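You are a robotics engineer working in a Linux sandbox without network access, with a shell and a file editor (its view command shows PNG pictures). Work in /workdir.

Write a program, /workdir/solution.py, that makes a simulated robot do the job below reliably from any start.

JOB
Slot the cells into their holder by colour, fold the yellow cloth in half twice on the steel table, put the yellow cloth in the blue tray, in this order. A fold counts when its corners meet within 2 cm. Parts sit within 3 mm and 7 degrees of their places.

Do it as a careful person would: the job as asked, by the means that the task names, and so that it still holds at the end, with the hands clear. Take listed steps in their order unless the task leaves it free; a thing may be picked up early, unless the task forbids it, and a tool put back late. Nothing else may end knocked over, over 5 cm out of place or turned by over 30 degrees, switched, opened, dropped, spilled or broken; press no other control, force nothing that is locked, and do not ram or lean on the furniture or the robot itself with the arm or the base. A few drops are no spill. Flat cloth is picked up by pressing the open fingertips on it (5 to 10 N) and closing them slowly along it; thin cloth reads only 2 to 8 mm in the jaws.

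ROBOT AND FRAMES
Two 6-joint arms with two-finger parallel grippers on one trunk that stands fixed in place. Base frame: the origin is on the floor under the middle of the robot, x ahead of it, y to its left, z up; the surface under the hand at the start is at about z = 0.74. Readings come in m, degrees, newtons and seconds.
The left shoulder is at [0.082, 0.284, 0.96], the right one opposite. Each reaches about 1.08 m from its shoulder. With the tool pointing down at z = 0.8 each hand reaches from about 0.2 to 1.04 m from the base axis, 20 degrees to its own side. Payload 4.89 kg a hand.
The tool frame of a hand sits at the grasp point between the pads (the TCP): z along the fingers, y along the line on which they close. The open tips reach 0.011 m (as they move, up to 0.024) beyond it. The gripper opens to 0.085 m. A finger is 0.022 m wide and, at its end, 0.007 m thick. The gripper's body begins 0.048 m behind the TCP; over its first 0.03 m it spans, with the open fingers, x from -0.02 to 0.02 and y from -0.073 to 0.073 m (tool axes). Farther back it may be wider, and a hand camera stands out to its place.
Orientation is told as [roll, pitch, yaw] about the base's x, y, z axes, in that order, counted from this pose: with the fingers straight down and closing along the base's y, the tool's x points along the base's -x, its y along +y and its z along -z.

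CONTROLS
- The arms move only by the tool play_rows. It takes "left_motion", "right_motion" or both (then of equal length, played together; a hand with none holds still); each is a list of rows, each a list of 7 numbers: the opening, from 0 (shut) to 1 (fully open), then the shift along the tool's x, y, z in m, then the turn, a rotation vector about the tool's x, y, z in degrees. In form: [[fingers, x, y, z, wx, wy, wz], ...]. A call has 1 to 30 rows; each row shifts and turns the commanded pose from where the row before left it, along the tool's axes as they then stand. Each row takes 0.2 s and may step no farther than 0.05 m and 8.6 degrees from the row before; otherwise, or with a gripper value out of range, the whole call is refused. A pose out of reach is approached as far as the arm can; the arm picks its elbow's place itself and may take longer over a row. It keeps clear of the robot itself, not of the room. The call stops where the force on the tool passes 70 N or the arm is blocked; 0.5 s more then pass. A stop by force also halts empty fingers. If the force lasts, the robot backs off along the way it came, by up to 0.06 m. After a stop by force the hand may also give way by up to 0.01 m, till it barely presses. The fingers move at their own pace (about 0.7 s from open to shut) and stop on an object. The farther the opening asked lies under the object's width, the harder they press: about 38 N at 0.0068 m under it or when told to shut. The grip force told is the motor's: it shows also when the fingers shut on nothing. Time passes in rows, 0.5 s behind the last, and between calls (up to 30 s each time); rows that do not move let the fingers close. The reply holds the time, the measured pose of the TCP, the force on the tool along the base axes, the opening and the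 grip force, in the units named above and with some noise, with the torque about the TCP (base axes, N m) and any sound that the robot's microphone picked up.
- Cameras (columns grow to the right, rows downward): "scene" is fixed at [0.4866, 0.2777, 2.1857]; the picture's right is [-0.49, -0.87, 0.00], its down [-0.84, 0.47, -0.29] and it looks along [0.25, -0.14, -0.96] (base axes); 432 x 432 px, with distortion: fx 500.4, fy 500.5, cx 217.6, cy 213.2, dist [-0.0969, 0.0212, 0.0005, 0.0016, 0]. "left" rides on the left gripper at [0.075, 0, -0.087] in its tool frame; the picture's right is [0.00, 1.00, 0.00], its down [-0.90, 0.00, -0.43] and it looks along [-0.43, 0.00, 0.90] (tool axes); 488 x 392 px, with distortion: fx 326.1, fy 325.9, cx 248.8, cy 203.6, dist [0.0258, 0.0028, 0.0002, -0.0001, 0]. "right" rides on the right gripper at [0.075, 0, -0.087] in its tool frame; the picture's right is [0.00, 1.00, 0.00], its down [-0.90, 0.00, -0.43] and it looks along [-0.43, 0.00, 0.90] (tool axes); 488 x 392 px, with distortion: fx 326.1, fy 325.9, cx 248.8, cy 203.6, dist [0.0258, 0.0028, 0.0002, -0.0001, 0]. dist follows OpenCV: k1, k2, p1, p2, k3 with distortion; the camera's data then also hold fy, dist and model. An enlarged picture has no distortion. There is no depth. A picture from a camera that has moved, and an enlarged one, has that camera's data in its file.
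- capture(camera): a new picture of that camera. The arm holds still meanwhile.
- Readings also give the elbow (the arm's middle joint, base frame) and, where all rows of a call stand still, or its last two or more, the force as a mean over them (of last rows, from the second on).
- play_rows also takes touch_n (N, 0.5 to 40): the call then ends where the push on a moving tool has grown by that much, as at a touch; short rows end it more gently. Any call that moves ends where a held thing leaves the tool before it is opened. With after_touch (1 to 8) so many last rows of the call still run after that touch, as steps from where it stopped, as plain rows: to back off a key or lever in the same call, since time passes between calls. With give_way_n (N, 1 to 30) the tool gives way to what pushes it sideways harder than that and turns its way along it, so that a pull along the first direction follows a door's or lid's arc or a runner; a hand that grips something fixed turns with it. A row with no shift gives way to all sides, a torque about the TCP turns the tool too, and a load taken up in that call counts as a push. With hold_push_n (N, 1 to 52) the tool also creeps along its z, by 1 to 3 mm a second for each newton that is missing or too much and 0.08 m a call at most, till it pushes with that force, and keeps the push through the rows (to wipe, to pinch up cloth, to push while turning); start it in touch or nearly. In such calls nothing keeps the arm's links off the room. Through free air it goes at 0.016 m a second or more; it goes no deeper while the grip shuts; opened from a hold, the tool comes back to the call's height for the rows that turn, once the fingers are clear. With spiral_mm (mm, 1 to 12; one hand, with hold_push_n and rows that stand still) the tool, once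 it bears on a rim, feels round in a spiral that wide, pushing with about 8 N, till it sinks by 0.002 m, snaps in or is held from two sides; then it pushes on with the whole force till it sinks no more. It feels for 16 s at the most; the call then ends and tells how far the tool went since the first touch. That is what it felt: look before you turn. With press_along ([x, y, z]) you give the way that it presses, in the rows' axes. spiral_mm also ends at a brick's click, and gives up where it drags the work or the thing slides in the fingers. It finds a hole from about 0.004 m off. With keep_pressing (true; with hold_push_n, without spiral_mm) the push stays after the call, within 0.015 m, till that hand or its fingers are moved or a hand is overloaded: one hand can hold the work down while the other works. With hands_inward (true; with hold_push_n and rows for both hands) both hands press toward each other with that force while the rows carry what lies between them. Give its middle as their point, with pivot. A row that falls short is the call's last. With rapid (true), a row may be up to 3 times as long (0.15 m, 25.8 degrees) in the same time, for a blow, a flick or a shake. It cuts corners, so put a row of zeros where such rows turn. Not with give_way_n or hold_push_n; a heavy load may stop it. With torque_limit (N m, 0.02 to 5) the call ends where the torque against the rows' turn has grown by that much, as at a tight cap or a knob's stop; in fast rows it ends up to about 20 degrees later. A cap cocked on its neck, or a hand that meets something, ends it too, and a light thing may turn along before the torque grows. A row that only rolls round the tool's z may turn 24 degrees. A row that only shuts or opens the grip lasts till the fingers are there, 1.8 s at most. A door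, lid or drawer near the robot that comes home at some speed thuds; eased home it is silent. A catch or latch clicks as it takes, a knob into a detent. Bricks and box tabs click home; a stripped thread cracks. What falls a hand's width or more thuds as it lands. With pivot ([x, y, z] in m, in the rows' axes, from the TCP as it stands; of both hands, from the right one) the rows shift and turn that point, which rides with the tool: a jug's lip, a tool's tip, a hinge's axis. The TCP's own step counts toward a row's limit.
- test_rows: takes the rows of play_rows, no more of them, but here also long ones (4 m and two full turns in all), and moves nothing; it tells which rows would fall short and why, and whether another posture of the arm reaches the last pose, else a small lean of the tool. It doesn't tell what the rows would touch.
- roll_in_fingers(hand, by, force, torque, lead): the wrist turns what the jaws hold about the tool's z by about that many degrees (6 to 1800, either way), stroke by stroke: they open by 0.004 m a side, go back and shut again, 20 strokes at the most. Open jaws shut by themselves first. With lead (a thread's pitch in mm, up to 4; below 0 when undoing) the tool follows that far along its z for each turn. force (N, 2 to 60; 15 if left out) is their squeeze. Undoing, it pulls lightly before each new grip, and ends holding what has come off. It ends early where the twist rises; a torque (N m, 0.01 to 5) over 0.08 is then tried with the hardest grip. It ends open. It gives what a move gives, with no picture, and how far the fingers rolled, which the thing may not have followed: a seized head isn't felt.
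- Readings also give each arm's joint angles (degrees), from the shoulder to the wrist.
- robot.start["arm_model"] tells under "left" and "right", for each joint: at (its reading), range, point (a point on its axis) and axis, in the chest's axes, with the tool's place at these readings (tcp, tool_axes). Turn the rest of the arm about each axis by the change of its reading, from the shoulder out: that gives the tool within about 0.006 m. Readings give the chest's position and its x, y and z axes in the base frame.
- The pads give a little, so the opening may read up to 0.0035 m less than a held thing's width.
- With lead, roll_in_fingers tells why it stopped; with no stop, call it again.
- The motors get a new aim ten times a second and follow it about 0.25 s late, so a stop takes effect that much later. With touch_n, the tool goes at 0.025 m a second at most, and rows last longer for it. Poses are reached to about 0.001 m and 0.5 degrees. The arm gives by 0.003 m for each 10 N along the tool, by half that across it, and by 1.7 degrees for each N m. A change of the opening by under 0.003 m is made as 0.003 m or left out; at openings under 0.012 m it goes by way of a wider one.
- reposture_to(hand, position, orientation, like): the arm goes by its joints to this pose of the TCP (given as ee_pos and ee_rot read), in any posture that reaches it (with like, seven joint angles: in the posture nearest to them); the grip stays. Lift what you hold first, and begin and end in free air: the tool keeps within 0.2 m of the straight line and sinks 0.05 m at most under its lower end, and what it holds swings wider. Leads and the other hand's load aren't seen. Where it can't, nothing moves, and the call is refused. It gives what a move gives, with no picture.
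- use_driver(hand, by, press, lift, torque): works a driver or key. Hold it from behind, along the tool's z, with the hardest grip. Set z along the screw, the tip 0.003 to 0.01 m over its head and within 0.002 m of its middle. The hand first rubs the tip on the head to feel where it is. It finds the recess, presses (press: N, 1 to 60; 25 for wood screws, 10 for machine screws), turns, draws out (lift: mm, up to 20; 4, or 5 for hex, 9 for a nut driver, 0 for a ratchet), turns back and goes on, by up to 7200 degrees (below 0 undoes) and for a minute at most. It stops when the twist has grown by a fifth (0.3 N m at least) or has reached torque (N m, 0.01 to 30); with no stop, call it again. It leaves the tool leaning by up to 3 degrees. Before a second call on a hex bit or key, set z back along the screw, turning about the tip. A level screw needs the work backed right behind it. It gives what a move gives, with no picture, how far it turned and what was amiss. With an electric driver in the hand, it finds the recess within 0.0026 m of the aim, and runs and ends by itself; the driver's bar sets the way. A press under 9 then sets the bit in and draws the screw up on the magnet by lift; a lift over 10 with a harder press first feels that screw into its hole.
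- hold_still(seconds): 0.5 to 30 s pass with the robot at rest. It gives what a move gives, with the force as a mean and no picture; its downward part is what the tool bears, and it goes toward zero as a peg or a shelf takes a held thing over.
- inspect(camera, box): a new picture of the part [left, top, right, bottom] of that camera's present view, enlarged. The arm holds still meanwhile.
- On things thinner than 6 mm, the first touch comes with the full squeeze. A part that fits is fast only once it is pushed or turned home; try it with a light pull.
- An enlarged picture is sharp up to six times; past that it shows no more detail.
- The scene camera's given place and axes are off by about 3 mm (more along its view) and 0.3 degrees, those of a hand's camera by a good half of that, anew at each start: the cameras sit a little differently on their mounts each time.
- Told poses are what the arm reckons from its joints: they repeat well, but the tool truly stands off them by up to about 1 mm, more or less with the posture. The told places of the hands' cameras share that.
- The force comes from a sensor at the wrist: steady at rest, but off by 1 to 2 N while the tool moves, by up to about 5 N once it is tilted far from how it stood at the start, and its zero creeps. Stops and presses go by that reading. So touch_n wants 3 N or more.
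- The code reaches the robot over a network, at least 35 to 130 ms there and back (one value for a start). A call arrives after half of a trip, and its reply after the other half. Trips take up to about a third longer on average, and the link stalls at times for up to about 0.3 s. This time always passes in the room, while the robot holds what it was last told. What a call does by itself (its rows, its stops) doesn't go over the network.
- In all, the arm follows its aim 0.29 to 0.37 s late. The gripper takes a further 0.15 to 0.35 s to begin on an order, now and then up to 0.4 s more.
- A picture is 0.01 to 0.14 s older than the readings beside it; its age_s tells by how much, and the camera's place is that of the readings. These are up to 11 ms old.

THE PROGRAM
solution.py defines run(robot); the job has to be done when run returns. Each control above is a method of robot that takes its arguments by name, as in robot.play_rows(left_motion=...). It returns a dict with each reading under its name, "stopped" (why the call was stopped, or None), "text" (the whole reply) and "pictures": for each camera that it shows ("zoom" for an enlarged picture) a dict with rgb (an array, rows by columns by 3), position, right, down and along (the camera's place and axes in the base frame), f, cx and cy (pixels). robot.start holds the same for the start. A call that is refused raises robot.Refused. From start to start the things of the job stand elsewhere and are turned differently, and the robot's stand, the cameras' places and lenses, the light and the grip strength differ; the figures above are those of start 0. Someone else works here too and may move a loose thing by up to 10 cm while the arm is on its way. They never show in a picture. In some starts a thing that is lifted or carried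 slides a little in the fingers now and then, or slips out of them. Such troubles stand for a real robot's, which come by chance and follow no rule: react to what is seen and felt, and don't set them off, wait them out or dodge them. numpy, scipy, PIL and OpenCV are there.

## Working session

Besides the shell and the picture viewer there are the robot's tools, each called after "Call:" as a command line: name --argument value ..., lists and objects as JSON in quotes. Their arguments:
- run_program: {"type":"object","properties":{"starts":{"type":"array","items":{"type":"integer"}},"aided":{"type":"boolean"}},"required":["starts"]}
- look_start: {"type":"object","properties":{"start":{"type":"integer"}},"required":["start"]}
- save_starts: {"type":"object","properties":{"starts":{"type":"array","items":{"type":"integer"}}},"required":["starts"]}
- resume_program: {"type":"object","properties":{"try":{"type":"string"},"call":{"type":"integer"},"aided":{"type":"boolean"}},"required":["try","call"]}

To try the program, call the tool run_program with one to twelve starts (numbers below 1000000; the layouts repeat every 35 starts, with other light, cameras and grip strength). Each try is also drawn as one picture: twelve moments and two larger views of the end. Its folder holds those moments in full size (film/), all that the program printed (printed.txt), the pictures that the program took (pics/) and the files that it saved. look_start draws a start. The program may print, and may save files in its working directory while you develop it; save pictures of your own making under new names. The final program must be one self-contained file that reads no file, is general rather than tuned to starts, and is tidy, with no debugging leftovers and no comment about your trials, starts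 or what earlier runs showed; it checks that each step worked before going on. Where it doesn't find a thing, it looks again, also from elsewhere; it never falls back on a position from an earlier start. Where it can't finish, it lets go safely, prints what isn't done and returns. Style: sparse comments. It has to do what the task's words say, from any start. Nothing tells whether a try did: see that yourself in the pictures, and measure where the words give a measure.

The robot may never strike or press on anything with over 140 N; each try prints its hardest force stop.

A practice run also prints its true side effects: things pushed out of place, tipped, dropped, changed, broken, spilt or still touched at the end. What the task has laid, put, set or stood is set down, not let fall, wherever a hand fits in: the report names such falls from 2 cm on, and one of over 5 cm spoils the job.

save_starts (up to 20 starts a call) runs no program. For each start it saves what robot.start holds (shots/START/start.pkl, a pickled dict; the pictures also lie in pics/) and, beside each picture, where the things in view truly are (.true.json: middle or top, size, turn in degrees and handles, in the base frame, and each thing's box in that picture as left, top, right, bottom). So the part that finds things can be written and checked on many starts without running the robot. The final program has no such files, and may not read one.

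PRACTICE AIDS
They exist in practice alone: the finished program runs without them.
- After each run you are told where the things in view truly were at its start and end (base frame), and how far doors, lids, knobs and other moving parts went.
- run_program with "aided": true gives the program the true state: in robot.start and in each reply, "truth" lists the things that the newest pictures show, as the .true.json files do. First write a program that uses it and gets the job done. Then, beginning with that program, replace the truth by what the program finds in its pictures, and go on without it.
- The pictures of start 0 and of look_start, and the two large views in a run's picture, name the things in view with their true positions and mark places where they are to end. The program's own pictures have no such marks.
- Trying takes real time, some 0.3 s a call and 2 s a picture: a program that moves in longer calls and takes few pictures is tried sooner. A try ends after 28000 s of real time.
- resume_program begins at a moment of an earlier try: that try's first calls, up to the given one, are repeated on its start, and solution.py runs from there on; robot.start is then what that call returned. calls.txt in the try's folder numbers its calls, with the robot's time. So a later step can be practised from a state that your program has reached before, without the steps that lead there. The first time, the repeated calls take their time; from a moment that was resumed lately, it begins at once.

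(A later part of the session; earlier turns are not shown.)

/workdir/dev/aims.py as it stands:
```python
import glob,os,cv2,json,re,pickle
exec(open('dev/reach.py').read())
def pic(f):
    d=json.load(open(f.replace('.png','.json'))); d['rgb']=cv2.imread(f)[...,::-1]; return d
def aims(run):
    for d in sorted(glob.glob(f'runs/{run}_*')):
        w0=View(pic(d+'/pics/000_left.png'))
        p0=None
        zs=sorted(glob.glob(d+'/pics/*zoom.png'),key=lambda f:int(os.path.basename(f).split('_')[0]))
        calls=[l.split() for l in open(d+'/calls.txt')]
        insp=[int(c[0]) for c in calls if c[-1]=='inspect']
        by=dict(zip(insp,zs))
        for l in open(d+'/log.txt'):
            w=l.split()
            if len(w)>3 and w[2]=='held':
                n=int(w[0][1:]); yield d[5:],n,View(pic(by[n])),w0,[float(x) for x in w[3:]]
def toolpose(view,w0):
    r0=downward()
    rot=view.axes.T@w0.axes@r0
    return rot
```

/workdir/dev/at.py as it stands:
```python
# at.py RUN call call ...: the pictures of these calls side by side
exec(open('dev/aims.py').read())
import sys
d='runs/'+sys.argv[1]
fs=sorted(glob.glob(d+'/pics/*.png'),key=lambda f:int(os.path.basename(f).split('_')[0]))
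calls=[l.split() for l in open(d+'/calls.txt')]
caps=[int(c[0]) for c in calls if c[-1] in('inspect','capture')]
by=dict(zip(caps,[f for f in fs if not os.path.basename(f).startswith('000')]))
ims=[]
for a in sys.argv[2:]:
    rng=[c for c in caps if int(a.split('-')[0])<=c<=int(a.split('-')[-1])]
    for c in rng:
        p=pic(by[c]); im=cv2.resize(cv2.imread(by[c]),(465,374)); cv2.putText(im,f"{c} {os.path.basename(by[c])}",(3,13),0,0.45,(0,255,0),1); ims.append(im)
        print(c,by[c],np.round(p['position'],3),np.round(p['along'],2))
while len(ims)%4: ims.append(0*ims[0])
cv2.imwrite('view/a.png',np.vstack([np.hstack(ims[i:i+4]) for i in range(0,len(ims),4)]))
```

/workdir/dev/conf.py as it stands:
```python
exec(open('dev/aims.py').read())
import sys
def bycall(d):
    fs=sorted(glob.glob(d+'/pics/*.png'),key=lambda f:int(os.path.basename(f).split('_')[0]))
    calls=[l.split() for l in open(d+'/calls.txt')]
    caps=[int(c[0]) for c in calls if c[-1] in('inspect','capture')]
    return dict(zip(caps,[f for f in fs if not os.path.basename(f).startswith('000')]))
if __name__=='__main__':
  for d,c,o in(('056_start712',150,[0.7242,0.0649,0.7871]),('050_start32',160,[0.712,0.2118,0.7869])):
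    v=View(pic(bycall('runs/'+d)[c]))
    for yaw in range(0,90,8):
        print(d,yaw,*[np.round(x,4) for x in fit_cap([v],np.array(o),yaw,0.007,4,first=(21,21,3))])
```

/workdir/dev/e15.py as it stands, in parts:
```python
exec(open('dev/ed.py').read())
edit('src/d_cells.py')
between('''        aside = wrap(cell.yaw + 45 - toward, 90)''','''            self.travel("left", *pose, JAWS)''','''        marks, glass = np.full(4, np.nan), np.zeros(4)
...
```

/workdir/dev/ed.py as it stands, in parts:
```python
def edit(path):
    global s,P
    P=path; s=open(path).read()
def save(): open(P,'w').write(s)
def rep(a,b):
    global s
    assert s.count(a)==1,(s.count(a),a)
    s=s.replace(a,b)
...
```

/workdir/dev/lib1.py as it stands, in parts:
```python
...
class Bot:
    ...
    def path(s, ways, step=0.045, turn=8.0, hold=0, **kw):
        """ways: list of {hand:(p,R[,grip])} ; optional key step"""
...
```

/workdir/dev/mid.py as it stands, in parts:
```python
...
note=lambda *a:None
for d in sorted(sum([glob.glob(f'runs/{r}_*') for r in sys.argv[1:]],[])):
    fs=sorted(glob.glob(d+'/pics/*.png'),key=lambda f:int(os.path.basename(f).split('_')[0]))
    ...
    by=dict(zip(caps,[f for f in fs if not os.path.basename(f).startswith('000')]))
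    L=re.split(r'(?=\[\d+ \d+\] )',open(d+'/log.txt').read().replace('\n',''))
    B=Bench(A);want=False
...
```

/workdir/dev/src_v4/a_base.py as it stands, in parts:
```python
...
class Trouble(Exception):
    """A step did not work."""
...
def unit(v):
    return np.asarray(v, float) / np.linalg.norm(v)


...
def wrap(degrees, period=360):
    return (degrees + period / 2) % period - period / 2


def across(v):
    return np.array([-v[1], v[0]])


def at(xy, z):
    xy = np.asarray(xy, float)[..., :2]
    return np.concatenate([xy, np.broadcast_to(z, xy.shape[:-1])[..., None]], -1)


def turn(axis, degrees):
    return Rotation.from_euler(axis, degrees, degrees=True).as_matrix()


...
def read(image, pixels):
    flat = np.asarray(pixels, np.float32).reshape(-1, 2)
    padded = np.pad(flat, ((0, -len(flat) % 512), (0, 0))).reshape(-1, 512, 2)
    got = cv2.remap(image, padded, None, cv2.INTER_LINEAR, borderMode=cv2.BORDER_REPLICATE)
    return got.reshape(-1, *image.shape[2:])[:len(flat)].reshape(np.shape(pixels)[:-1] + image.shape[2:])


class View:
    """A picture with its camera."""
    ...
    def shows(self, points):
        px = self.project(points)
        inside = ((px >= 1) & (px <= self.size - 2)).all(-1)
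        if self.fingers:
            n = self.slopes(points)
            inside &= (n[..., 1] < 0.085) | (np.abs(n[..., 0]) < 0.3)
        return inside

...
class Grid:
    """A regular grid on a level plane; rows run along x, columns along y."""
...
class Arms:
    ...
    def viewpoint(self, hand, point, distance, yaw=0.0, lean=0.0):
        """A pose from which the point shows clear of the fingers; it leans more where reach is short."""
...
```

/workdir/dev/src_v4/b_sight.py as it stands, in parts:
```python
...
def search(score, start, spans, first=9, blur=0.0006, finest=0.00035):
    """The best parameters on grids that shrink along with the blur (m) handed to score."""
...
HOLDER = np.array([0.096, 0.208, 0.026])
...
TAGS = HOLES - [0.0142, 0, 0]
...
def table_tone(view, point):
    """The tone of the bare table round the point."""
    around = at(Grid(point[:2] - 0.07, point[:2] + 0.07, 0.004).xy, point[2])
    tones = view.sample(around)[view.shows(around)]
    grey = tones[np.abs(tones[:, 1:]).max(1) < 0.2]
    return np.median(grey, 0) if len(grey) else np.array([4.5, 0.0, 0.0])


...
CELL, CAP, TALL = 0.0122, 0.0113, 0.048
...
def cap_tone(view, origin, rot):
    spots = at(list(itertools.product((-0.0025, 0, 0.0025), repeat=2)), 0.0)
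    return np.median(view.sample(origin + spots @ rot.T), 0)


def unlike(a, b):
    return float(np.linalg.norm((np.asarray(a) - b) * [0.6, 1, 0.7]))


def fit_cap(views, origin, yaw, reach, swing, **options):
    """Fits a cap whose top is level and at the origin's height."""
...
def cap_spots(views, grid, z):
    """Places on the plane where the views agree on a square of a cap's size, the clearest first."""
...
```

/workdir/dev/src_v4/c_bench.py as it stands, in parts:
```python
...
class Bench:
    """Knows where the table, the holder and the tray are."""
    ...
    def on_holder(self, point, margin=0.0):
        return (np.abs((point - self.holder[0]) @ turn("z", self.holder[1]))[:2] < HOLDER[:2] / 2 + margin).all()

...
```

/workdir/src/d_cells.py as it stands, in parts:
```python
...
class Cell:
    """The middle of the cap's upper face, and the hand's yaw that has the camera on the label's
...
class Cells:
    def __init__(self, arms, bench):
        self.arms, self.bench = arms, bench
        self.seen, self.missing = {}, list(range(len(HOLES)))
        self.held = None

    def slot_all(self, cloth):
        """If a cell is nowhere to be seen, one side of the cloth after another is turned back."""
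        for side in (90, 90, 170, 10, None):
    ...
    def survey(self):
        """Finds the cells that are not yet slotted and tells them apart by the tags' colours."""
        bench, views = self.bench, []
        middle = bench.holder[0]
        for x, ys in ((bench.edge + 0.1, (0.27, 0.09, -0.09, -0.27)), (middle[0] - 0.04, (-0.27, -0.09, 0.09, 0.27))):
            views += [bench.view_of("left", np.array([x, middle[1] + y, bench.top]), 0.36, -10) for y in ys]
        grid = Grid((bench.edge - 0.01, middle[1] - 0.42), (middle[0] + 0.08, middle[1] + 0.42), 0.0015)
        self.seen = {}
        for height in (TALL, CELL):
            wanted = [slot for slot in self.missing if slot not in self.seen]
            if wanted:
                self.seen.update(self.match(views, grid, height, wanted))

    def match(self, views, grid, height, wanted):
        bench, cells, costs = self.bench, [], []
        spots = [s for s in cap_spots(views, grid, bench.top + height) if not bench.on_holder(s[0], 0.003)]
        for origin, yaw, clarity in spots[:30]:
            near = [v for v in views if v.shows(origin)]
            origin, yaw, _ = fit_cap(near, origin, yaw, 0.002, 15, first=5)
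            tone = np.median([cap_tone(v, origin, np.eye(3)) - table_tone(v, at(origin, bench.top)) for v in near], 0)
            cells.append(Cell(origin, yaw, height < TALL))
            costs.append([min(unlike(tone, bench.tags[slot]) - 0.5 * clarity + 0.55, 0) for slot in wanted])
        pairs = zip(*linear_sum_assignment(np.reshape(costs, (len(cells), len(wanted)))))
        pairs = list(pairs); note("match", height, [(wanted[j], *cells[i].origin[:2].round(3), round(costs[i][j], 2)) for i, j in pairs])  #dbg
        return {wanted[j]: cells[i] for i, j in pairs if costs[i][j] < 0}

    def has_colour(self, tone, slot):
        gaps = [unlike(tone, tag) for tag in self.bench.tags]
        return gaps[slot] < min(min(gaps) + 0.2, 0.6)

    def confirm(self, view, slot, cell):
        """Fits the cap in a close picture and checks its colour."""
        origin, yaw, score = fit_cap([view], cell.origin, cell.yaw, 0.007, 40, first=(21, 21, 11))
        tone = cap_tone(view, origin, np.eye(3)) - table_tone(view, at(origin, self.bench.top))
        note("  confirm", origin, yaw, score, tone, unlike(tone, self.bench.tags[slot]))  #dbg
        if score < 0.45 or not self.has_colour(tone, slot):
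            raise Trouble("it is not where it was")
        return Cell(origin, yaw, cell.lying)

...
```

View /workdir/view/a.png

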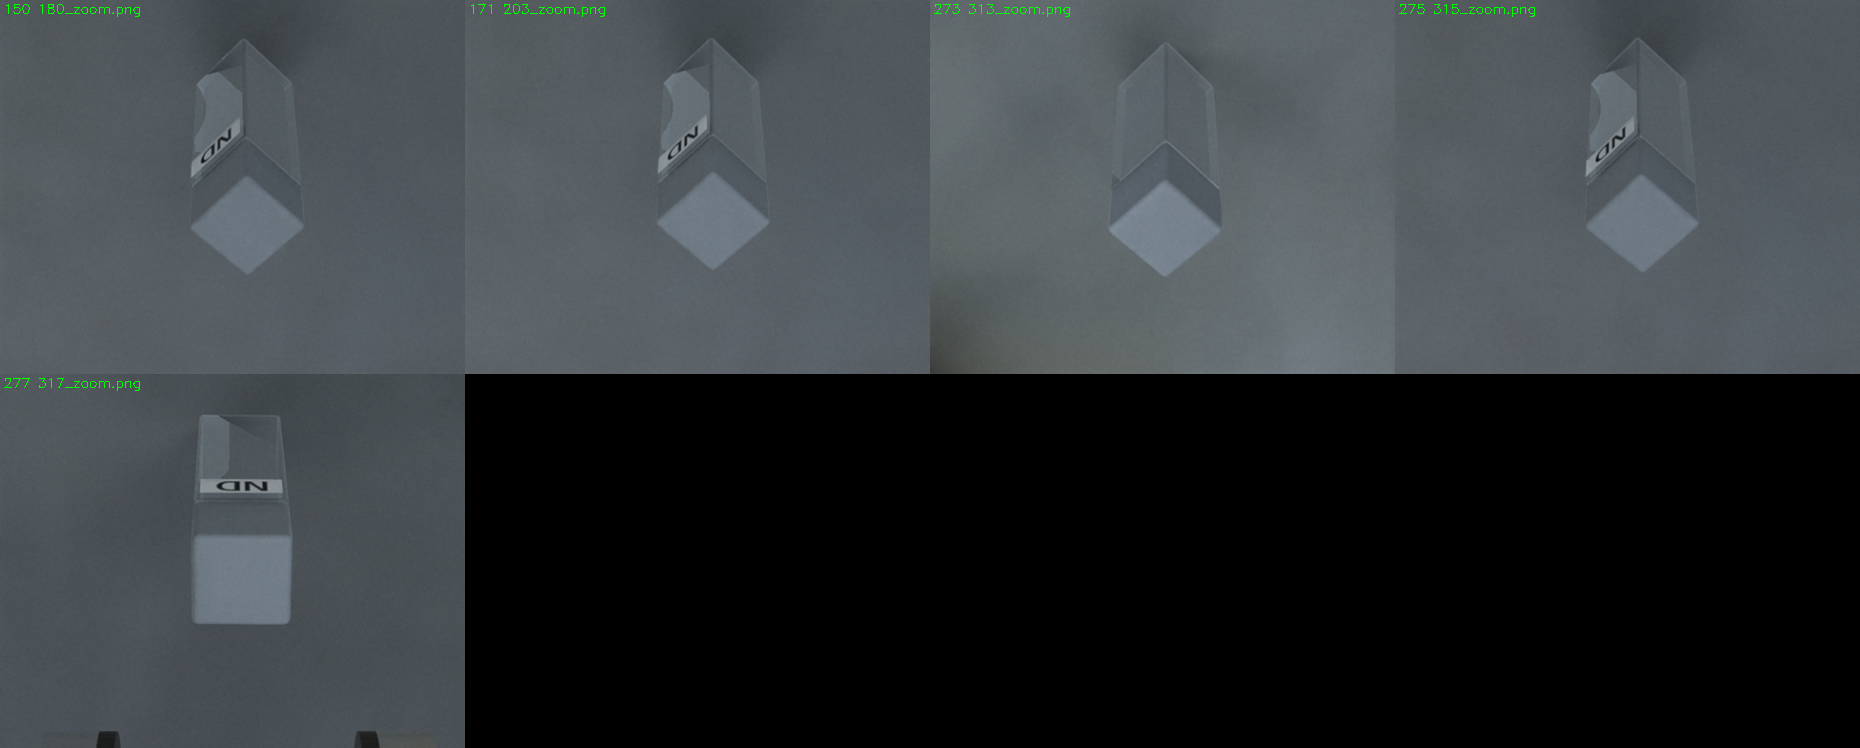

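```bash
cd /workdir && cat > dev/conf2.py <<'EOF'
__name__='x'
exec(open('dev/conf.py').read())
from multiprocessing import Pool
def one(d):
    out=[]
    if not os.path.exists(d+'/log.txt'): return out
    by=bycall(d)
    L=re.split(r'(?=\[\d+ \d+\] )',open(d+'/log.txt').read().replace('\n',''))
    for l in L:
        m=re.match(r'\[(\d+) \d+\] +confirm \[(.*?)\] (\S+) (\S+) \[(.*?)\]',l)
        if not m: continue
        sc=float(m.group(4))
        if sc>0.66 or int(m.group(1)) not in by: continue
        o=np.array([float(x) for x in m.group(2).split()]); yaw=float(m.group(3))
        v=View(pic(by[int(m.group(1))]))
        a=[fit_cap([v],o+[0.001,-0.001,0],yaw+k+6,0.007,18,first=(21,21,5)) for k in(0,45)]
        side=at(across(unit(o[:2]-v.origin[:2])),0.0)
        e=max(fit_cap([v],o+0.024*side,yaw+k,0.007,18,first=(21,21,5))[2] for k in(0,45))
        out.append((sc,d[5:],m.group(1),round(yaw),[(round(x[1]),round(x[2],2)) for x in a],round(e,2),m.group(5)))
    return out
if True:
    ds=sorted(sum([glob.glob(f'runs/{r}_*') for r in sys.argv[1:]],[]))
    import multiprocessing as mp
    R=sorted(sum(map(one,ds),[]))
    for r in R[:45]: print(*r)
    print(len(R),'empty',np.percentile([r[5] for r in R],[0,50,90,100]))
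EOF
time python3 dev/conf2.py 044 046 047 050 056 | cut -c1-150
```

```text
0.2971 050_start32 198 9 [(34, 0.68), (34, 0.68)] 0.13  0.2463 -0.0117 -0.0114
0.3075 047_start32 174 -24 [(-57, 0.68), (33, 0.68)] 0.23  0.2197 -0.0063 -0.0119
0.3089 050_start32 160 4 [(34, 0.67), (35, 0.67)] 0.14  0.2475 -0.0095 -0.0128
0.3093 050_start32 179 -13 [(34, 0.66), (33, 0.66)] 0.23  0.2586 -0.0134 -0.012 
0.3112 047_start32 155 -20 [(-56, 0.66), (34, 0.66)] 0.23  0.2285 -0.0153 -0.016 
0.3203 044_start18 200 -18 [(-24, 0.49), (65, 0.42)] 0.31  0.0201 -0.0088 -0.003 
0.3238 044_start18 219 28 [(65, 0.54), (65, 0.54)] 0.31 0.0633 0.0129 0.0157
0.4027 044_start18 181 -40 [(-31, 0.55), (5, 0.44)] 0.18 0.0379 0.0034 0.0136
0.4065 056_start712 192 43 [(43, 0.41), (89, 0.5)] 0.14  0.2426 -0.0207 -0.036 
0.4085 056_start712 233 43 [(43, 0.41), (89, 0.49)] 0.13  0.2319 -0.025  -0.035 
0.4103 056_start712 150 43 [(43, 0.41), (89, 0.51)] 0.15  0.238  -0.0224 -0.0369
0.4134 056_start712 171 44 [(44, 0.41), (90, 0.5)] 0.13  0.2371 -0.0238 -0.0392
0.4145 056_start712 254 43 [(44, 0.41), (91, 0.52)] 0.14  0.2318 -0.0216 -0.0354
0.4226 044_start18 270 65 [(77, 0.41), (144, 0.38)] 0.21 0.6518 0.0166 0.0496
0.4302 050_start32 234 -49 [(-56, 0.62), (33, 0.62)] 0.21 0.1764 0.012  0.014 
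0.4533 044_start18 179 -25 [(-22, 0.48), (16, 0.37)] 0.31  0.6333 -0.0037  0.0339
0.4739 044_start6 215 0 [(1, 0.47), (91, 0.47)] 0.13  0.1946 -0.0114 -0.0143
0.4906 044_start18 268 65 [(65, 0.49), (155, 0.49)] 0.16 0.6568 0.0249 0.0461
0.4936 047_start6 165 0 [(-1, 0.49), (61, 0.32)] 0.09  0.1522 -0.0001  0.0017
0.4977 047_start16 146 304 [(305, 0.5), (335, 0.29)] 0.22  0.2112 -0.0106 -0.0424
0.5001 046_start2 154 26 [(21, 0.5), (110, 0.5)] 0.14 0.1384 0.0315 0.0487
0.5091 056_start707 161 319 [(318, 0.51), (408, 0.51)] 0.14 0.1512 0.0056 0.0015
0.5093 056_start712 275 0 [(0, 0.51), (31, 0.39)] 0.13  0.2332 -0.0194 -0.0344
0.5099 056_start716 149 307 [(308, 0.51), (400, 0.4)] 0.23  0.2245 -0.0104 -0.0216
0.5107 047_start6 152 0 [(-1, 0.51), (90, 0.51)] 0.15  0.2109 -0.0113 -0.0122
0.5165 050_start24 147 2 [(3, 0.52), (93, 0.52)] 0.17  0.2348 -0.0057 -0.003 
0.5169 044_start91 146 30 [(30, 0.52), (120, 0.52)] 0.13 0.142  0.0063 0.0087
0.5176 047_start11 147 67 [(67, 0.52), (156, 0.52)] 0.11  0.2149 -0.0131 -0.0224
0.5201 044_start6 228 -2 [(-2, 0.52), (88, 0.52)] 0.09  0.1559  0.0002 -0.0024
0.5217 046_start13 143 12 [(11, 0.52), (102, 0.52)] 0.08 0.1998 0.0183 0.0299
0.5259 047_start1 160 26 [(27, 0.53), (68, 0.41)] 0.31  0.1897 -0.0044 -0.0264
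0.5344 047_start22 150 47 [(47, 0.53), (79, 0.38)] 0.23  0.2583 -0.0142 -0.0213
0.5375 056_start709 160 48 [(48, 0.54), (137, 0.54)] 0.12  0.1654 -0.0172 -0.0247
0.5399 056_start711 152 66 [(67, 0.54), (157, 0.54)] 0.09  0.2248 -0.0139 -0.0205
0.5414 044_start852061 156 32 [(32, 0.54), (63, 0.3)] 0.11  0.0573 -0.011  -0.0327
0.5427 044_start19 237 5 [(6, 0.54), (50, 0.43)] 0.21  0.29   -0.0098 -0.0184
0.5433 046_start23 148 34 [(35, 0.54), (73, 0.39)] 0.17  0.3459 -0.0178 -0.0331
0.5444 050_start13 150 12 [(13, 0.54), (15, 0.53)] 0.11 0.2287 0.0152 0.0209
0.5453 046_start5 155 7 [(7, 0.54), (62, 0.41)] 0.19  0.201  -0.0271 -0.0631
0.5467 044_start9 208 45 [(45, 0.55), (135, 0.55)] 0.08  0.1671 -0.0128 -0.0236
0.5473 050_start30 152 -12 [(-12, 0.55), (78, 0.55)] 0.13 0.1896 0.0061 0.0001
0.5484 047_start9 157 45 [(46, 0.55), (135, 0.55)] 0.09  0.185  -0.0099 -0.0185
0.5515 046_start27 155 13 [(12, 0.55), (66, 0.42)] 0.15 0.1497 0.0131 0.0196
0.5515 047_start25 141 22 [(23, 0.55), (70, 0.44)] 0.18  0.1669 -0.005  -0.0249
0.5539 047_start22 148 50 [(50, 0.55), (81, 0.38)] 0.13  0.2014 -0.0182 -0.0189
151 empty [0.07 0.15 0.28 0.46]
real	0m59.237s
user	1m0.017s
sys	0m0.946s
```

```bash
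cd /workdir && python3 - <<'EOF'
exec(open('dev/ed.py').read())
edit('src/d_cells.py')
rep('''        origin, yaw, score = fit_cap([view], cell.origin, cell.yaw, 0.007, 40, first=(21, 21, 11))
''','''        fits = [fit_cap([view], cell.origin, cell.yaw + k, 0.007, 18, first=(21, 21, 5)) for k in (0, 45)]
        origin, yaw, score = max(fits, key=lambda fit: fit[2])
''')
rep('''        if score < 0.45 or not self.has_colour(tone, slot):
            raise Trouble("it is not where it was")
        return Cell(origin, yaw, cell.lying)''','''        if score < 0.4 or not self.has_colour(tone, slot):
            raise Trouble("it is not where it was")
        return Cell(origin, cell.yaw + wrap(yaw - cell.yaw, 90), cell.lying)''')
save()
EOF
python3 - <<'EOF'
import glob,re,numpy as np
# margins of the other checks
S={}
for f in sum([glob.glob(f'/workdir/runs/{r}_*/log.txt') for r in('044','046','047','050','056')],[]):
    for l in open(f):
        m=re.search(r' check (\d) \[.*?\] (\S+) (\S+)',l)
        if m and float(m.group(3))<0.5: S.setdefault('check score',[]).append(float(m.group(2))); S.setdefault('check colour',[]).append(float(m.group(3)))
        m=re.search(r' hole \[.*?\] (\S+) (\S+)',l)
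        if m: S.setdefault('hole score',[]).append(float(m.group(1))); S.setdefault('hole colour',[]).append(float(m.group(2)))
        m=re.search(r' label \[ *(\S+)',l)
        if m and m.group(1)!='nan': S.setdefault('label',[]).append(float(m.group(1)))
        m=re.search(r' holder \[.*?\] \S+ (\S+)',l)
        if m: S.setdefault('holder',[]).append(float(m.group(1)))
        m=re.search(r' confirm \[.*?\] \S+ \S+ \[.*?\] (\S+)',l)
        if m: S.setdefault('confirm colour',[]).append(float(m.group(1)))
        m=re.search(r' match 0.048 (\[.*\])',l)
        if m and len(eval(m.group(1)))==10: S.setdefault('match worst',[]).append(max(x[3] for x in eval(m.group(1))))
        m=re.search(r' agreed (\S+)',l)
        if m: S.setdefault('agreed',[]).append(float(m.group(1)))
for k,v in S.items(): print(k,len(v),np.percentile(v,[0,1,5,50,95,99,100]).round(3))
EOF
```

```text
holder 59 [0.797 0.801 0.828 0.857 0.873 0.876 0.876]
match worst 67 [-0.43  -0.423 -0.404 -0.31   0.     0.     0.   ]
confirm colour 1669 [0.005 0.016 0.03  0.093 0.191 0.276 0.535]
label 672 [0.002 0.003 0.005 0.225 0.37  0.43  0.522]
hole score 590 [0.684 0.802 0.816 0.878 0.91  0.913 0.915]
hole colour 590 [0.002 0.004 0.01  0.043 0.127 0.162 0.211]
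check score 698 [0.668 0.726 0.745 0.807 0.85  0.869 0.882]
check colour 698 [0.002 0.008 0.013 0.061 0.135 0.153 0.168]
agreed 520 [0.474 0.59  0.755 0.96  1.    1.    1.   ]
```

```bash
cd /workdir && python3 - <<'EOF'
import glob,re,numpy as np
W=[];C=[];La=[]
for f in sum([glob.glob(f'/workdir/runs/{r}_*/log.txt') for r in('044','046','047','050','056')],[]):
    first=True; L=open(f).read().split('\n')
    for i,l in enumerate(L):
        m=re.search(r' match 0.048 (\[.*\])',l)
        if m and first:
            first=False; M=eval(m.group(1)); w=max(M,key=lambda x:x[3]); W.append((w[3],w[0],len(M),f.split('/')[3]))
        m=re.search(r' confirm \[.*?\] \S+ \S+ \[.*?\] (\S+)',l)
        if m: C.append((float(m.group(1)),f.split('/')[3],l[:110]))
        m=re.search(r' marks \[(.*?)\]',l)
        if m:
            v=np.sort(np.nan_to_num([float(x) for x in m.group(1).split()],nan=-1))[::-1]; La.append((round(v[0],3),round(v[1],3),f.split('/')[3],l[:10]))
print(sorted(W,reverse=True)[:14])
for c in sorted(C,reverse=True)[:8]: print(c)
print(sorted(La)[:14]); print(sorted(La,key=lambda x:-x[1])[:6])
EOF
```

```text
[(0, 2, 10, '050_start21'), (0, 2, 10, '047_start21'), (0, 2, 10, '046_start21'), (0, 2, 10, '044_start91'), (0, 2, 10, '044_start852061'), (0, 2, 10, '044_start56'), (0, 2, 10, '044_start21'), (0, 2, 10, '044_start126'), (-0.03, 8, 10, '046_start17'), (-0.07, 8, 10, '047_start17'), (-0.2, 8, 10, '050_start4'), (-0.21, 8, 10, '050_start32'), (-0.21, 8, 10, '047_start32'), (-0.21, 8, 10, '046_start23')]
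(0.5353, '044_start18', '[200 337]   confirm [0.797  0.3069 0.7873] -18.2393 0.3203 [ 0.0201 -0.0088 -0.003 ] 0.5353')
(0.523, '044_start18', '[181 313]   confirm [0.8016 0.3049 0.7873] -39.6629 0.4027 [0.0379 0.0034 0.0136] 0.523')
(0.5073, '044_start18', '[219 362]   confirm [0.7973 0.3137 0.7873] 28.425 0.3238 [0.0633 0.0129 0.0157] 0.5073')
(0.4398, '046_start17', '[111 184]   confirm [0.7987 0.0224 0.7871] 212.0083 0.8714 [-0.0719  0.2696  1.3054] 0.4398')
(0.4197, '056_start702', '[64 105]   confirm [0.9741 0.0399 0.7871] 53.3793 0.8671 [-0.0328  0.2256  1.1807] 0.4197')
(0.3883, '047_start17', '[68 111]   confirm [0.7987 0.0227 0.787 ] 212.6111 0.8755 [-0.0516  0.2706  1.3453] 0.3883')
(0.3746, '046_start33', '[64 105]   confirm [0.7634 0.0852 0.7871] 209.2215 0.8855 [-0.0246  0.2343  1.284 ] 0.3746')
(0.3339, '044_start3', '[115 213]   confirm [0.6678 0.1307 0.7874] 240.6888 0.8909 [-0.014   0.2326  1.3195] 0.3339')
[(np.float64(0.003), np.float64(0.002), '050_start30', '[152 263] '), (np.float64(0.003), np.float64(0.002), '056_start711', '[95 156]  '), (np.float64(0.003), np.float64(0.003), '044_start9', '[97 179]  '), (np.float64(0.004), np.float64(0.003), '044_start9', '[57 100]  '), (np.float64(0.004), np.float64(0.003), '056_start711', '[66 106]  '), (np.float64(0.004), np.float64(0.004), '044_start19', '[168 298] '), (np.float64(0.004), np.float64(0.004), '044_start56', '[158 264] '), (np.float64(0.004), np.float64(0.004), '044_start852061', '[158 262] '), (np.float64(0.004), np.float64(0.004), '044_start852061', '[257 440] '), (np.float64(0.005), np.float64(0.003), '044_start9', '[194 345] '), (np.float64(0.005), np.float64(0.003), '050_start30', '[178 310] '), (np.float64(0.005), np.float64(0.003), '050_start30', '[64 109]  '), (np.float64(0.005), np.float64(0.004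), '046_start17', '[207 335] '), (np.float64(0.005), np.float64(0.004), '046_start33', '[162 268] ')]
[(np.float64(0.311), np.float64(0.029), '056_start716', '[160 258] '), (np.float64(0.2), np.float64(0.026), '044_start91', '[106 192] '), (np.float64(0.191), np.float64(0.022), '044_start56', '[117 204] '), (np.float64(0.171), np.float64(0.022), '046_start23', '[132 213] '), (np.float64(0.244), np.float64(0.018), '047_start17', '[125 215] '), (np.float64(0.104), np.float64(0.017), '044_start852061', '[117 203] ')]
```

```bash
cd /workdir && cat > dev/surv.py <<'EOF'
__name__='x'
exec(open('dev/conf.py').read())
import multiprocessing as mp
def one(d):
    by=bycall(d)
    L=re.split(r'(?=\[\d+ \d+\] )',open(d+'/log.txt').read().replace('\n',''))
    B=Bench(A); out=[]
    for l in L:
        m=re.match(r'\[(\d+) \d+\] holder \[(.*?)\] (\S+) (\S+)',l)
        if m and B.tags is None and float(m.group(4))>0.5: hc,hxy,hyaw=int(m.group(1)),np.array([float(x) for x in m.group(2).split()]),float(m.group(3))
        m=re.match(r'\[(\d+) \d+\] bench (\S+) (\S+)',l)
        if m:
            B.top,B.edge=float(m.group(2)),float(m.group(3)); z=B.top+HOLDER[2]; B.holder=at(hxy,z),hyaw
            v=View(pic(by[hc]),True); table=table_tone(v,at(hxy-[0.05,0],B.top))
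            B.tags=[cap_tone(v,p,np.eye(3))-table for p in at(hxy,z)+TAGS@turn('z',hyaw).T]
        m=re.match(r'\[(\d+) \d+\] match 0.048 (.*)',l)
        if m:
            c=int(m.group(1)); views=[View(pic(by[k]),True) for k in sorted(k for k in by if k<=c)[-8:]]
            middle=B.holder[0]
            grid=Grid((B.edge-0.01,middle[1]-0.42),(middle[0]+0.08,middle[1]+0.42),0.0015)
            spots=[s for s in cap_spots(views,grid,B.top+TALL) if not B.on_holder(s[0],0.003)]
            M=eval(m.group(2)); real={x[0]:np.array(x[1:3]) for x in M if x[3]<0}
            grey=None;false=[]
            for origin,yaw,cl in spots[:30]:
                near=[v for v in views if v.shows(origin)]
                origin,yaw,sc=fit_cap(near,origin,yaw,0.002,15,first=5)
                tone=np.median([cap_tone(v,origin,np.eye(3))-table_tone(v,at(origin,B.top)) for v in near],0)
                cost=[unlike(tone,t)-0.5*cl+0.55 for t in B.tags]
                who=[s for s,p in real.items() if np.linalg.norm(p-origin[:2])<0.004]
                if who==[8]: grey=(round(cost[8],2),round(float(cl),2),round(unlike(tone,B.tags[8]),2),round(sc,2),len(near))
                if not who: false.append((round(min(cost),2),int(np.argmin(cost)),round(float(cl),2),round(sc,2)))
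            return grey,sorted(false)[:2],d[5:]
ds=sorted(sum([glob.glob(f'runs/{r}_*') for r in sys.argv[1:]],[]))
for r in sorted(map(one,ds),key=lambda r:-(r[0] or [1])[0]): print(*r)
EOF
time python3 dev/surv.py 046 047 050 056 2>&1 | sed 's/np.float[0-9]*//g' | cut -c1-140 | head -50
```

```text
((-0.03), 1.3, 0.07, 0.55, 2) [((0.01), 8, 1.17, 0.48), ((0.02), 8, 1.15, 0.37)] 046_start17
((-0.07), 1.36, 0.06, 0.55, 2) [((0.04), 8, 1.12, 0.39), ((0.06), 8, 1.1, 0.27)] 047_start17
((-0.2), 1.58, 0.03, 0.43, 6) [((-0.01), 8, 1.16, 0.48), ((0.02), 8, 1.15, 0.4)] 047_start32
((-0.2), 1.7, 0.1, 0.56, 3) [((0.19), 2, 1.3, 0.47), ((0.19), 2, 1.62, 0.55)] 050_start4
((-0.21), 1.57, 0.03, 0.47, 4) [((0.04), 8, 1.14, 0.44), ((0.13), 8, 1.04, 0.34)] 046_start23
((-0.21), 1.63, 0.06, 0.43, 6) [((-0.01), 8, 1.18, 0.48), ((0.06), 8, 1.05, 0.4)] 050_start32
((-0.27), 1.85, 0.1, 0.54, 4) [((0.15), 8, 1.81, 0.53), ((0.17), 2, 2.06, 0.53)] 047_start6
((-0.27), 1.68, 0.02, 0.7, 2) [((0.03), 2, 2.05, 0.47), ((0.24), 9, 1.69, 0.59)] 047_start9
((-0.27), 1.71, 0.03, 0.59, 3) [((0.12), 2, 1.94, 0.64), ((0.13), 8, 1.12, 0.39)] 056_start711
((-0.28), 1.73, 0.04, 0.6, 4) [((0.06), 9, 1.86, 0.56), ((0.2), 2, 1.55, 0.55)] 056_start712
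((-0.31), 1.75, 0.01, 0.61, 3) [((0.05), 8, 1.27, 0.43), ((0.13), 8, 1.11, 0.44)] 046_start14
((-0.31), 1.85, 0.07, 0.58, 3) [((0.21), 2, 1.44, 0.48), ((0.22), 2, 1.64, 0.5)] 046_start2
((-0.31), 1.8, 0.04, 0.52, 5) [((0.06), 8, 1.23, 0.42), ((0.11), 8, 0.99, 0.44)] 047_start22
((-0.31), 1.86, 0.08, 0.52, 3) [((-0.02), 8, 1.22, 0.48), ((0.23), 2, 1.55, 0.51)] 050_start21
((-0.31), 1.92, 0.1, 0.58, 3) [((0.19), 2, 1.66, 0.38), ((0.22), 2, 1.68, 0.47)] 050_start24
((-0.32), 1.86, 0.06, 0.6, 3) [((0.02), 8, 1.18, 0.36), ((0.22), 8, 1.25, 0.4)] 046_start10
((-0.32), 1.86, 0.06, 0.52, 3) [((0.03), 8, 1.13, 0.46), ((0.09), 8, 1.02, 0.32)] 046_start21
((-0.32), 1.78, 0.02, 0.56, 4) [((0.1), 8, 1.18, 0.41), ((0.14), 8, 0.94, 0.47)] 047_start16
((-0.32), 1.89, 0.07, 0.53, 3) [((0.02), 8, 1.15, 0.46), ((0.26), 2, 1.47, 0.53)] 047_start21
((-0.32), 1.76, 0.01, 0.67, 2) [((0.09), 8, 1.18, 0.54), ((0.14), 2, 2.01, 0.47)] 056_start709
((-0.33), 1.8, 0.02, 0.61, 3) [((0.01), 9, 1.51, 0.45), ((0.2), 2, 1.54, 0.49)] 047_start11
((-0.33), 1.79, 0.02, 0.63, 2) [((-0.0), 8, 1.32, 0.51), ((0.17), 2, 1.62, 0.53)] 047_start25
((-0.33), 1.81, 0.02, 0.52, 4) [((0.01), 8, 1.22, 0.37), ((0.05), 8, 1.13, 0.4)] 050_start30
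((-0.33), 1.84, 0.04, 0.56, 4) [((0.18), 8, 1.09, 0.38), ((0.33), 9, 1.2, 0.28)] 056_start703
((-0.34), 1.91, 0.06, 0.59, 3) [((0.16), 2, 1.82, 0.61), ((0.2), 8, 1.22, 0.45)] 050_start13
((-0.34), 1.8, 0.01, 0.63, 2) [((0.02), 8, 1.26, 0.5), ((0.05), 8, 1.12, 0.42)] 050_start25
((-0.34), 1.84, 0.03, 0.54, 4) [((0.01), 8, 1.23, 0.46), ((0.1), 9, 1.6, 0.49)] 056_start701
((-0.34), 1.91, 0.06, 0.65, 3) [((0.21), 2, 1.46, 0.49), ((0.21), 2, 1.75, 0.51)] 056_start702
((-0.35), 1.9, 0.05, 0.6, 3) [((0.0), 8, 1.24, 0.46), ((0.22), 9, 1.95, 0.66)] 050_start10
((-0.35), 1.99, 0.09, 0.63, 4) [((-0.01), 9, 1.55, 0.51), ((0.17), 2, 1.63, 0.56)] 056_start700
((-0.36), 1.98, 0.08, 0.6, 3) [((0.17), 2, 1.77, 0.58), ((0.19), 9, 1.4, 0.45)] 046_start13
((-0.36), 1.83, 0.0, 0.58, 4) [((0.01), 8, 1.15, 0.48), ((0.05), 8, 1.09, 0.41)] 046_start15
((-0.36), 1.84, 0.01, 0.56, 3) [((0.29), 9, 1.92, 0.61), ((0.31), 2, 1.92, 0.59)] 046_start33
((-0.36), 1.87, 0.02, 0.54, 4) [((-0.01), 8, 1.24, 0.52), ((0.12), 9, 1.64, 0.42)] 047_start1
((-0.36), 1.87, 0.02, 0.64, 3) [((0.0), 8, 1.66, 0.44), ((0.13), 9, 1.45, 0.45)] 056_start707
((-0.37), 1.85, 0.0, 0.63, 3) [((0.1), 8, 1.15, 0.41), ((0.13), 8, 1.11, 0.4)] 050_start14
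((-0.38), 1.98, 0.06, 0.59, 3) [((0.04), 8, 1.16, 0.35), ((0.24), 2, 1.88, 0.61)] 046_start27
((-0.38), 1.98, 0.07, 0.61, 3) [((-0.03), 8, 1.26, 0.42), ((0.25), 8, 1.14, 0.38)] 050_start27
((-0.39), 2.06, 0.09, 0.59, 4) [((0.14), 2, 2.02, 0.58), ((0.22), 2, 1.55, 0.51)] 047_start18
((-0.39), 2.08, 0.09, 0.57, 4) [((0.21), 2, 2.02, 0.56), ((0.23), 2, 1.94, 0.61)] 050_start18
((-0.4), 1.97, 0.04, 0.64, 4) [((-0.01), 9, 1.54, 0.48), ((-0.0), 8, 1.23, 0.39)] 056_start708
((-0.41), 2.01, 0.04, 0.59, 4) [((0.23), 9, 1.32, 0.41), ((0.32), 2, 1.62, 0.44)] 047_start3
((-0.42), 1.99, 0.03, 0.65, 4) [((0.14), 8, 1.04, 0.4), ((0.15), 8, 0.99, 0.47)] 056_start716
((-0.43), 2.08, 0.06, 0.61, 4) [((0.04), 8, 1.15, 0.46), ((0.11), 8, 1.1, 0.24)] 056_start705
((-0.44), 2.18, 0.1, 0.69, 4) [((0.18), 2, 1.44, 0.51), ((0.18), 2, 1.54, 0.53)] 046_start0
((-0.44), 1.99, 0.01, 0.61, 4) [((0.03), 8, 1.12, 0.46), ((0.06), 8, 1.06, 0.35)] 050_start15
((-0.45), 2.04, 0.02, 0.59, 4) [((0.1), 8, 1.04, 0.32), ((0.1), 8, 1.15, 0.38)] 046_start5
((-0.51), 2.22, 0.05, 0.59, 5) [((0.12), 2, 2.03, 0.64), ((0.18), 8, 1.73, 0.5)] 056_start706
real	6m19.872s
user	6m17.673s
sys	0m1.718s
```

```bash
cd /workdir && grep -m1 "match" runs/046_start17/log.txt | cut -c1-400; python3 dev/at.py 046_start17 19-36 | head -12
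```

```text
[30 40] match 0.048 [(2, 0.8, 0.025, -0.53), (0, 0.65, 0.322, -0.51), (1, 0.624, 0.158, -0.45), (4, 0.663, 0.24, -0.42), (9, 0.762, 0.172, -0.37), (6, 0.783, 0.208, -0.41), (3, 0.687, 0.352, -0.38), (7, 0.736, 0.37, -0.28), (5, 0.703, 0.175, -0.15), (8, 0.666, 0.035, -0.03)]
20 runs/046_start17/pics/025_left.png [0.637 0.159 1.098] [ 0.27  0.   -0.96]
22 runs/046_start17/pics/027_left.png [ 0.638 -0.019  1.1  ] [ 0.26  0.   -0.97]
24 runs/046_start17/pics/029_left.png [ 0.727 -0.018  1.089] [ 0.43 -0.01 -0.9 ]
26 runs/046_start17/pics/032_left.png [0.758 0.16  1.093] [ 0.35 -0.   -0.94]
28 runs/046_start17/pics/034_left.png [0.789 0.341 1.098] [ 0.26  0.   -0.96]
30 runs/046_start17/pics/036_left.png [0.788 0.521 1.098] [ 0.27  0.   -0.96]
32 runs/046_start17/pics/039_zoom.png [0.573 0.372 0.936] [ 0.54 -0.35 -0.76]
34 runs/046_start17/pics/041_zoom.png [0.602 0.245 0.934] [ 0.36  0.54 -0.76]
36 runs/046_start17/pics/044_zoom.png [0.724 0.311 0.946] [-0.43  0.07 -0.9 ]
```

View /workdir/view/a.png

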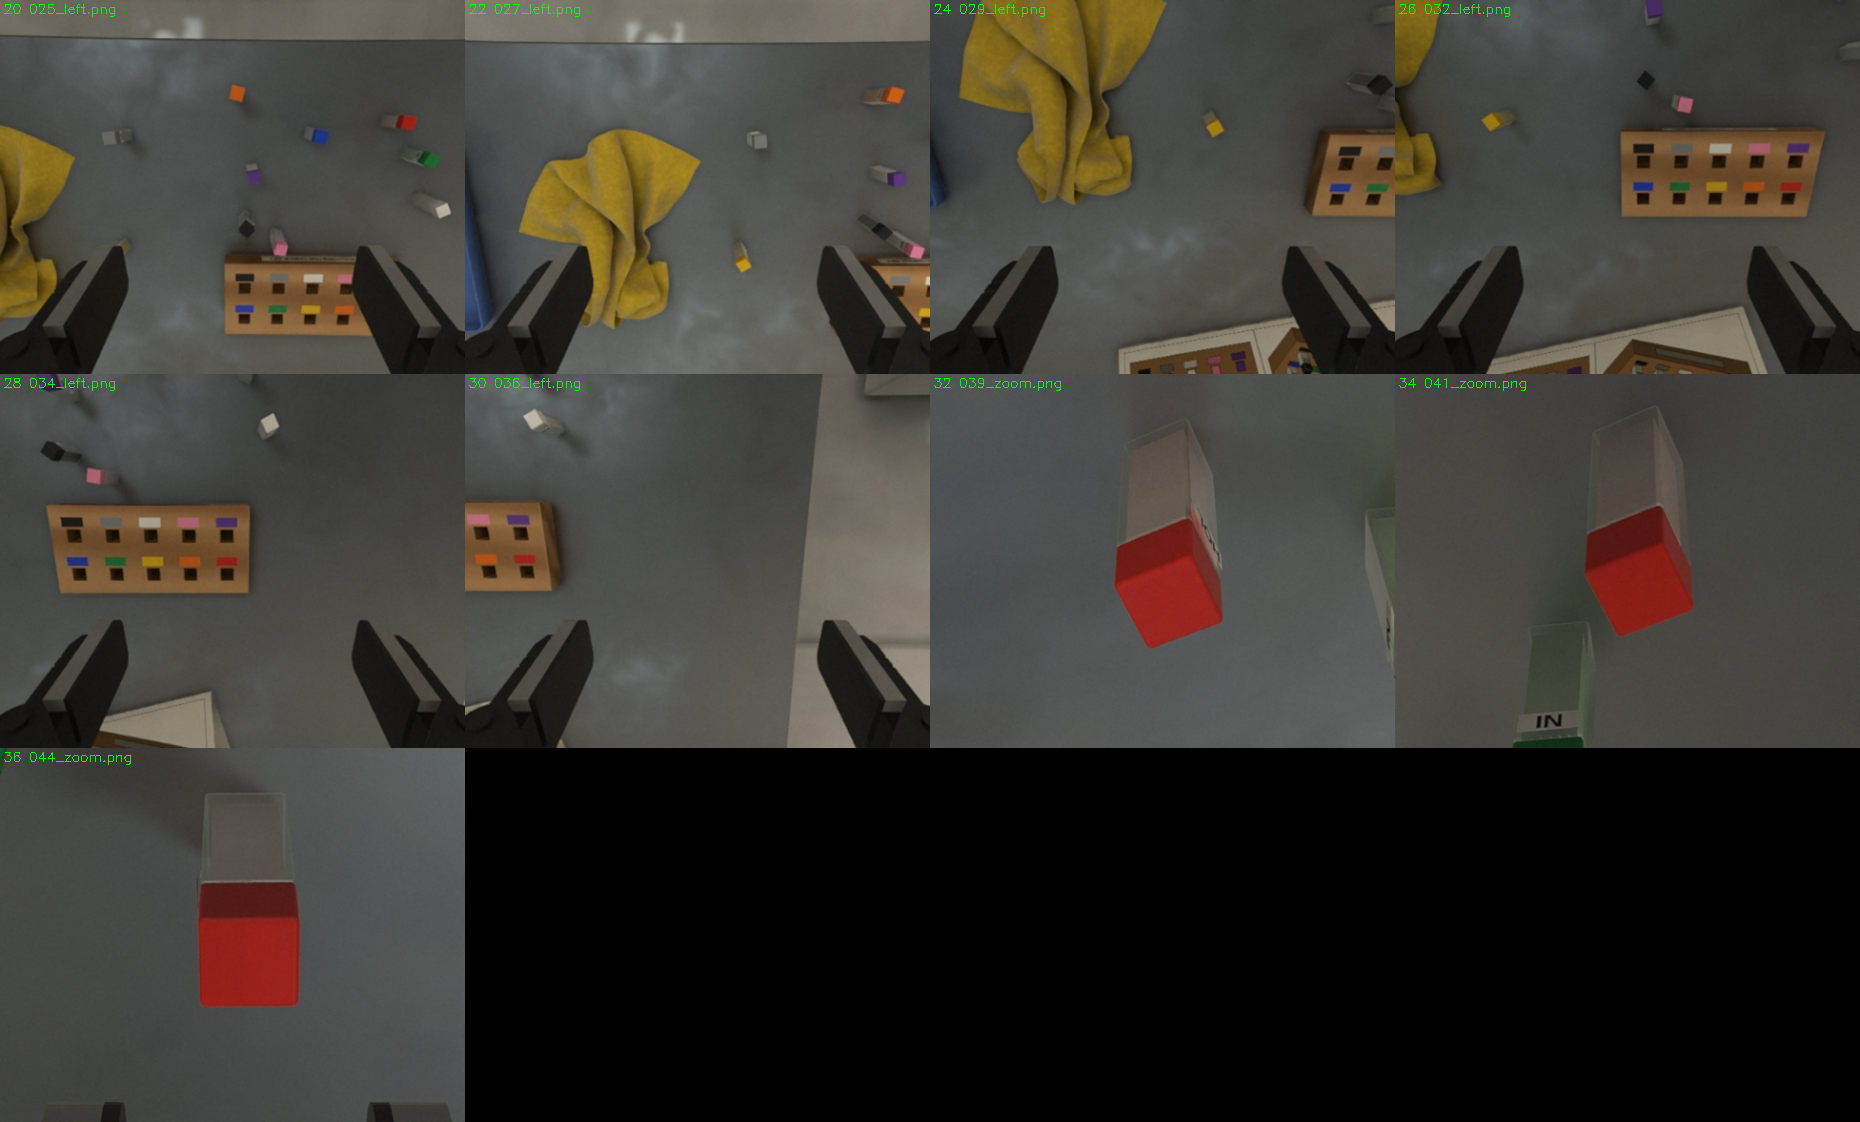

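```bash
cd /workdir && python3 - <<'EOF'
exec(open('dev/ed.py').read())
edit('src/d_cells.py')
rep('''        self.held = None

    def slot_all''','''        self.held = None
        self.shifts, self.doubts = itertools.cycle((0.0, -0.06, 0.05)), []

    def slot_all''')
rep('''        """Finds the cells that are not yet slotted and tells them apart by the tags' colours."""
        bench, views = self.bench, []
        middle = bench.holder[0]
''','''        """Finds the cells that are not yet slotted, from other places each time, and sorts them by colour."""
        bench, views = self.bench, []
        middle = bench.holder[0] + [0, next(self.shifts), 0]
''')
rep('''            costs.append([min(unlike(tone, bench.tags[slot]) - 0.5 * clarity + 0.55, 0) for slot in wanted])
''','''            trust = 0.3 ** sum(np.linalg.norm(origin - doubt) < 0.008 for doubt in self.doubts)
            costs.append([trust * min(unlike(tone, bench.tags[slot]) - 0.5 * clarity + 0.55, 0) for slot in wanted])
''')
rep('''        if score < 0.4 or not self.has_colour(tone, slot):
''','''        if score < 0.4 or not self.has_colour(tone, slot):
            self.doubts.append(cell.origin)
''')
save()
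EOF
grep -h "^\[.*\] bench" runs/04[2467]_*/log.txt runs/05[06]_*/log.txt | sed 's/.*(array(\[\([^]]*\)\]).*/\1/' | awk -F, '{printf "%.2f %.2f\n",$1,$2}' | sort | uniq -c | tr '\n' ';'; python3 - <<'EOF'
exec(open('dev/reach.py').read())
for E in(0.57,0.63,0.69):
  for Y in(-0.17,-0.11,0,0.1):
    out=[]
    for sh in(0,-0.06,0.05):
      ok=[]
      for x in(E+0.09,E+0.25):
        for y in(0.27,-0.27):
          p=A.viewpoint('left',np.array([x,Y+0.31+sh+y,0.74]),0.36,0,-10)
          ok.append(None if p is None else round(np.degrees(np.arcsin(-p[1][0,2]))))
      out.append(ok)
    print(E,Y,out)
EOF
```

```text
      5 0.86 0.20;     18 0.86 0.25;     16 0.86 0.30;      7 0.86 0.35;      3 0.91 0.15;      3 0.91 0.20;      4 0.91 0.25;      3 0.91 0.30;      2 0.96 0.20;      3 0.96 0.25;      2 0.96 0.30;      5 0.96 0.35;0.57 -0.17 [[10, 5, 10, -10], [10, 0, 10, -15], [10, 10, 10, -5]]
0.57 -0.11 [[10, 10, 10, -5], [10, 5, 10, -10], [10, 10, 10, -5]]
0.57 0 [[10, 10, 10, 0], [10, 10, 10, -5], [10, 10, 10, 5]]
0.57 0.1 [[10, 10, 5, 5], [10, 10, 10, 5], [10, 10, 5, 5]]
0.63 -0.17 [[10, 0, 5, -15], [10, -5, 5, -20], [10, 5, 5, -15]]
0.63 -0.11 [[10, 5, 5, -10], [10, 0, 5, -15], [10, 10, 5, -10]]
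0.63 0 [[10, 10, 0, -5], [10, 10, 5, -10], [10, 10, 0, -5]]
0.63 0.1 [[10, 10, 0, 0], [10, 10, 0, -5], [10, 10, 0, 0]]
0.69 -0.17 [[10, -5, 0, -25], [10, -10, -5, -30], [10, 0, -5, -20]]
0.69 -0.11 [[10, 0, -5, -20], [10, -5, 0, -25], [10, 0, -5, -15]]
0.69 0 [[10, 5, -5, -10], [10, 0, -5, -15], [10, 10, -5, -10]]
0.69 0.1 [[10, 10, -5, -5], [10, 5, -5, -10], [10, 10, -10, -5]]
```

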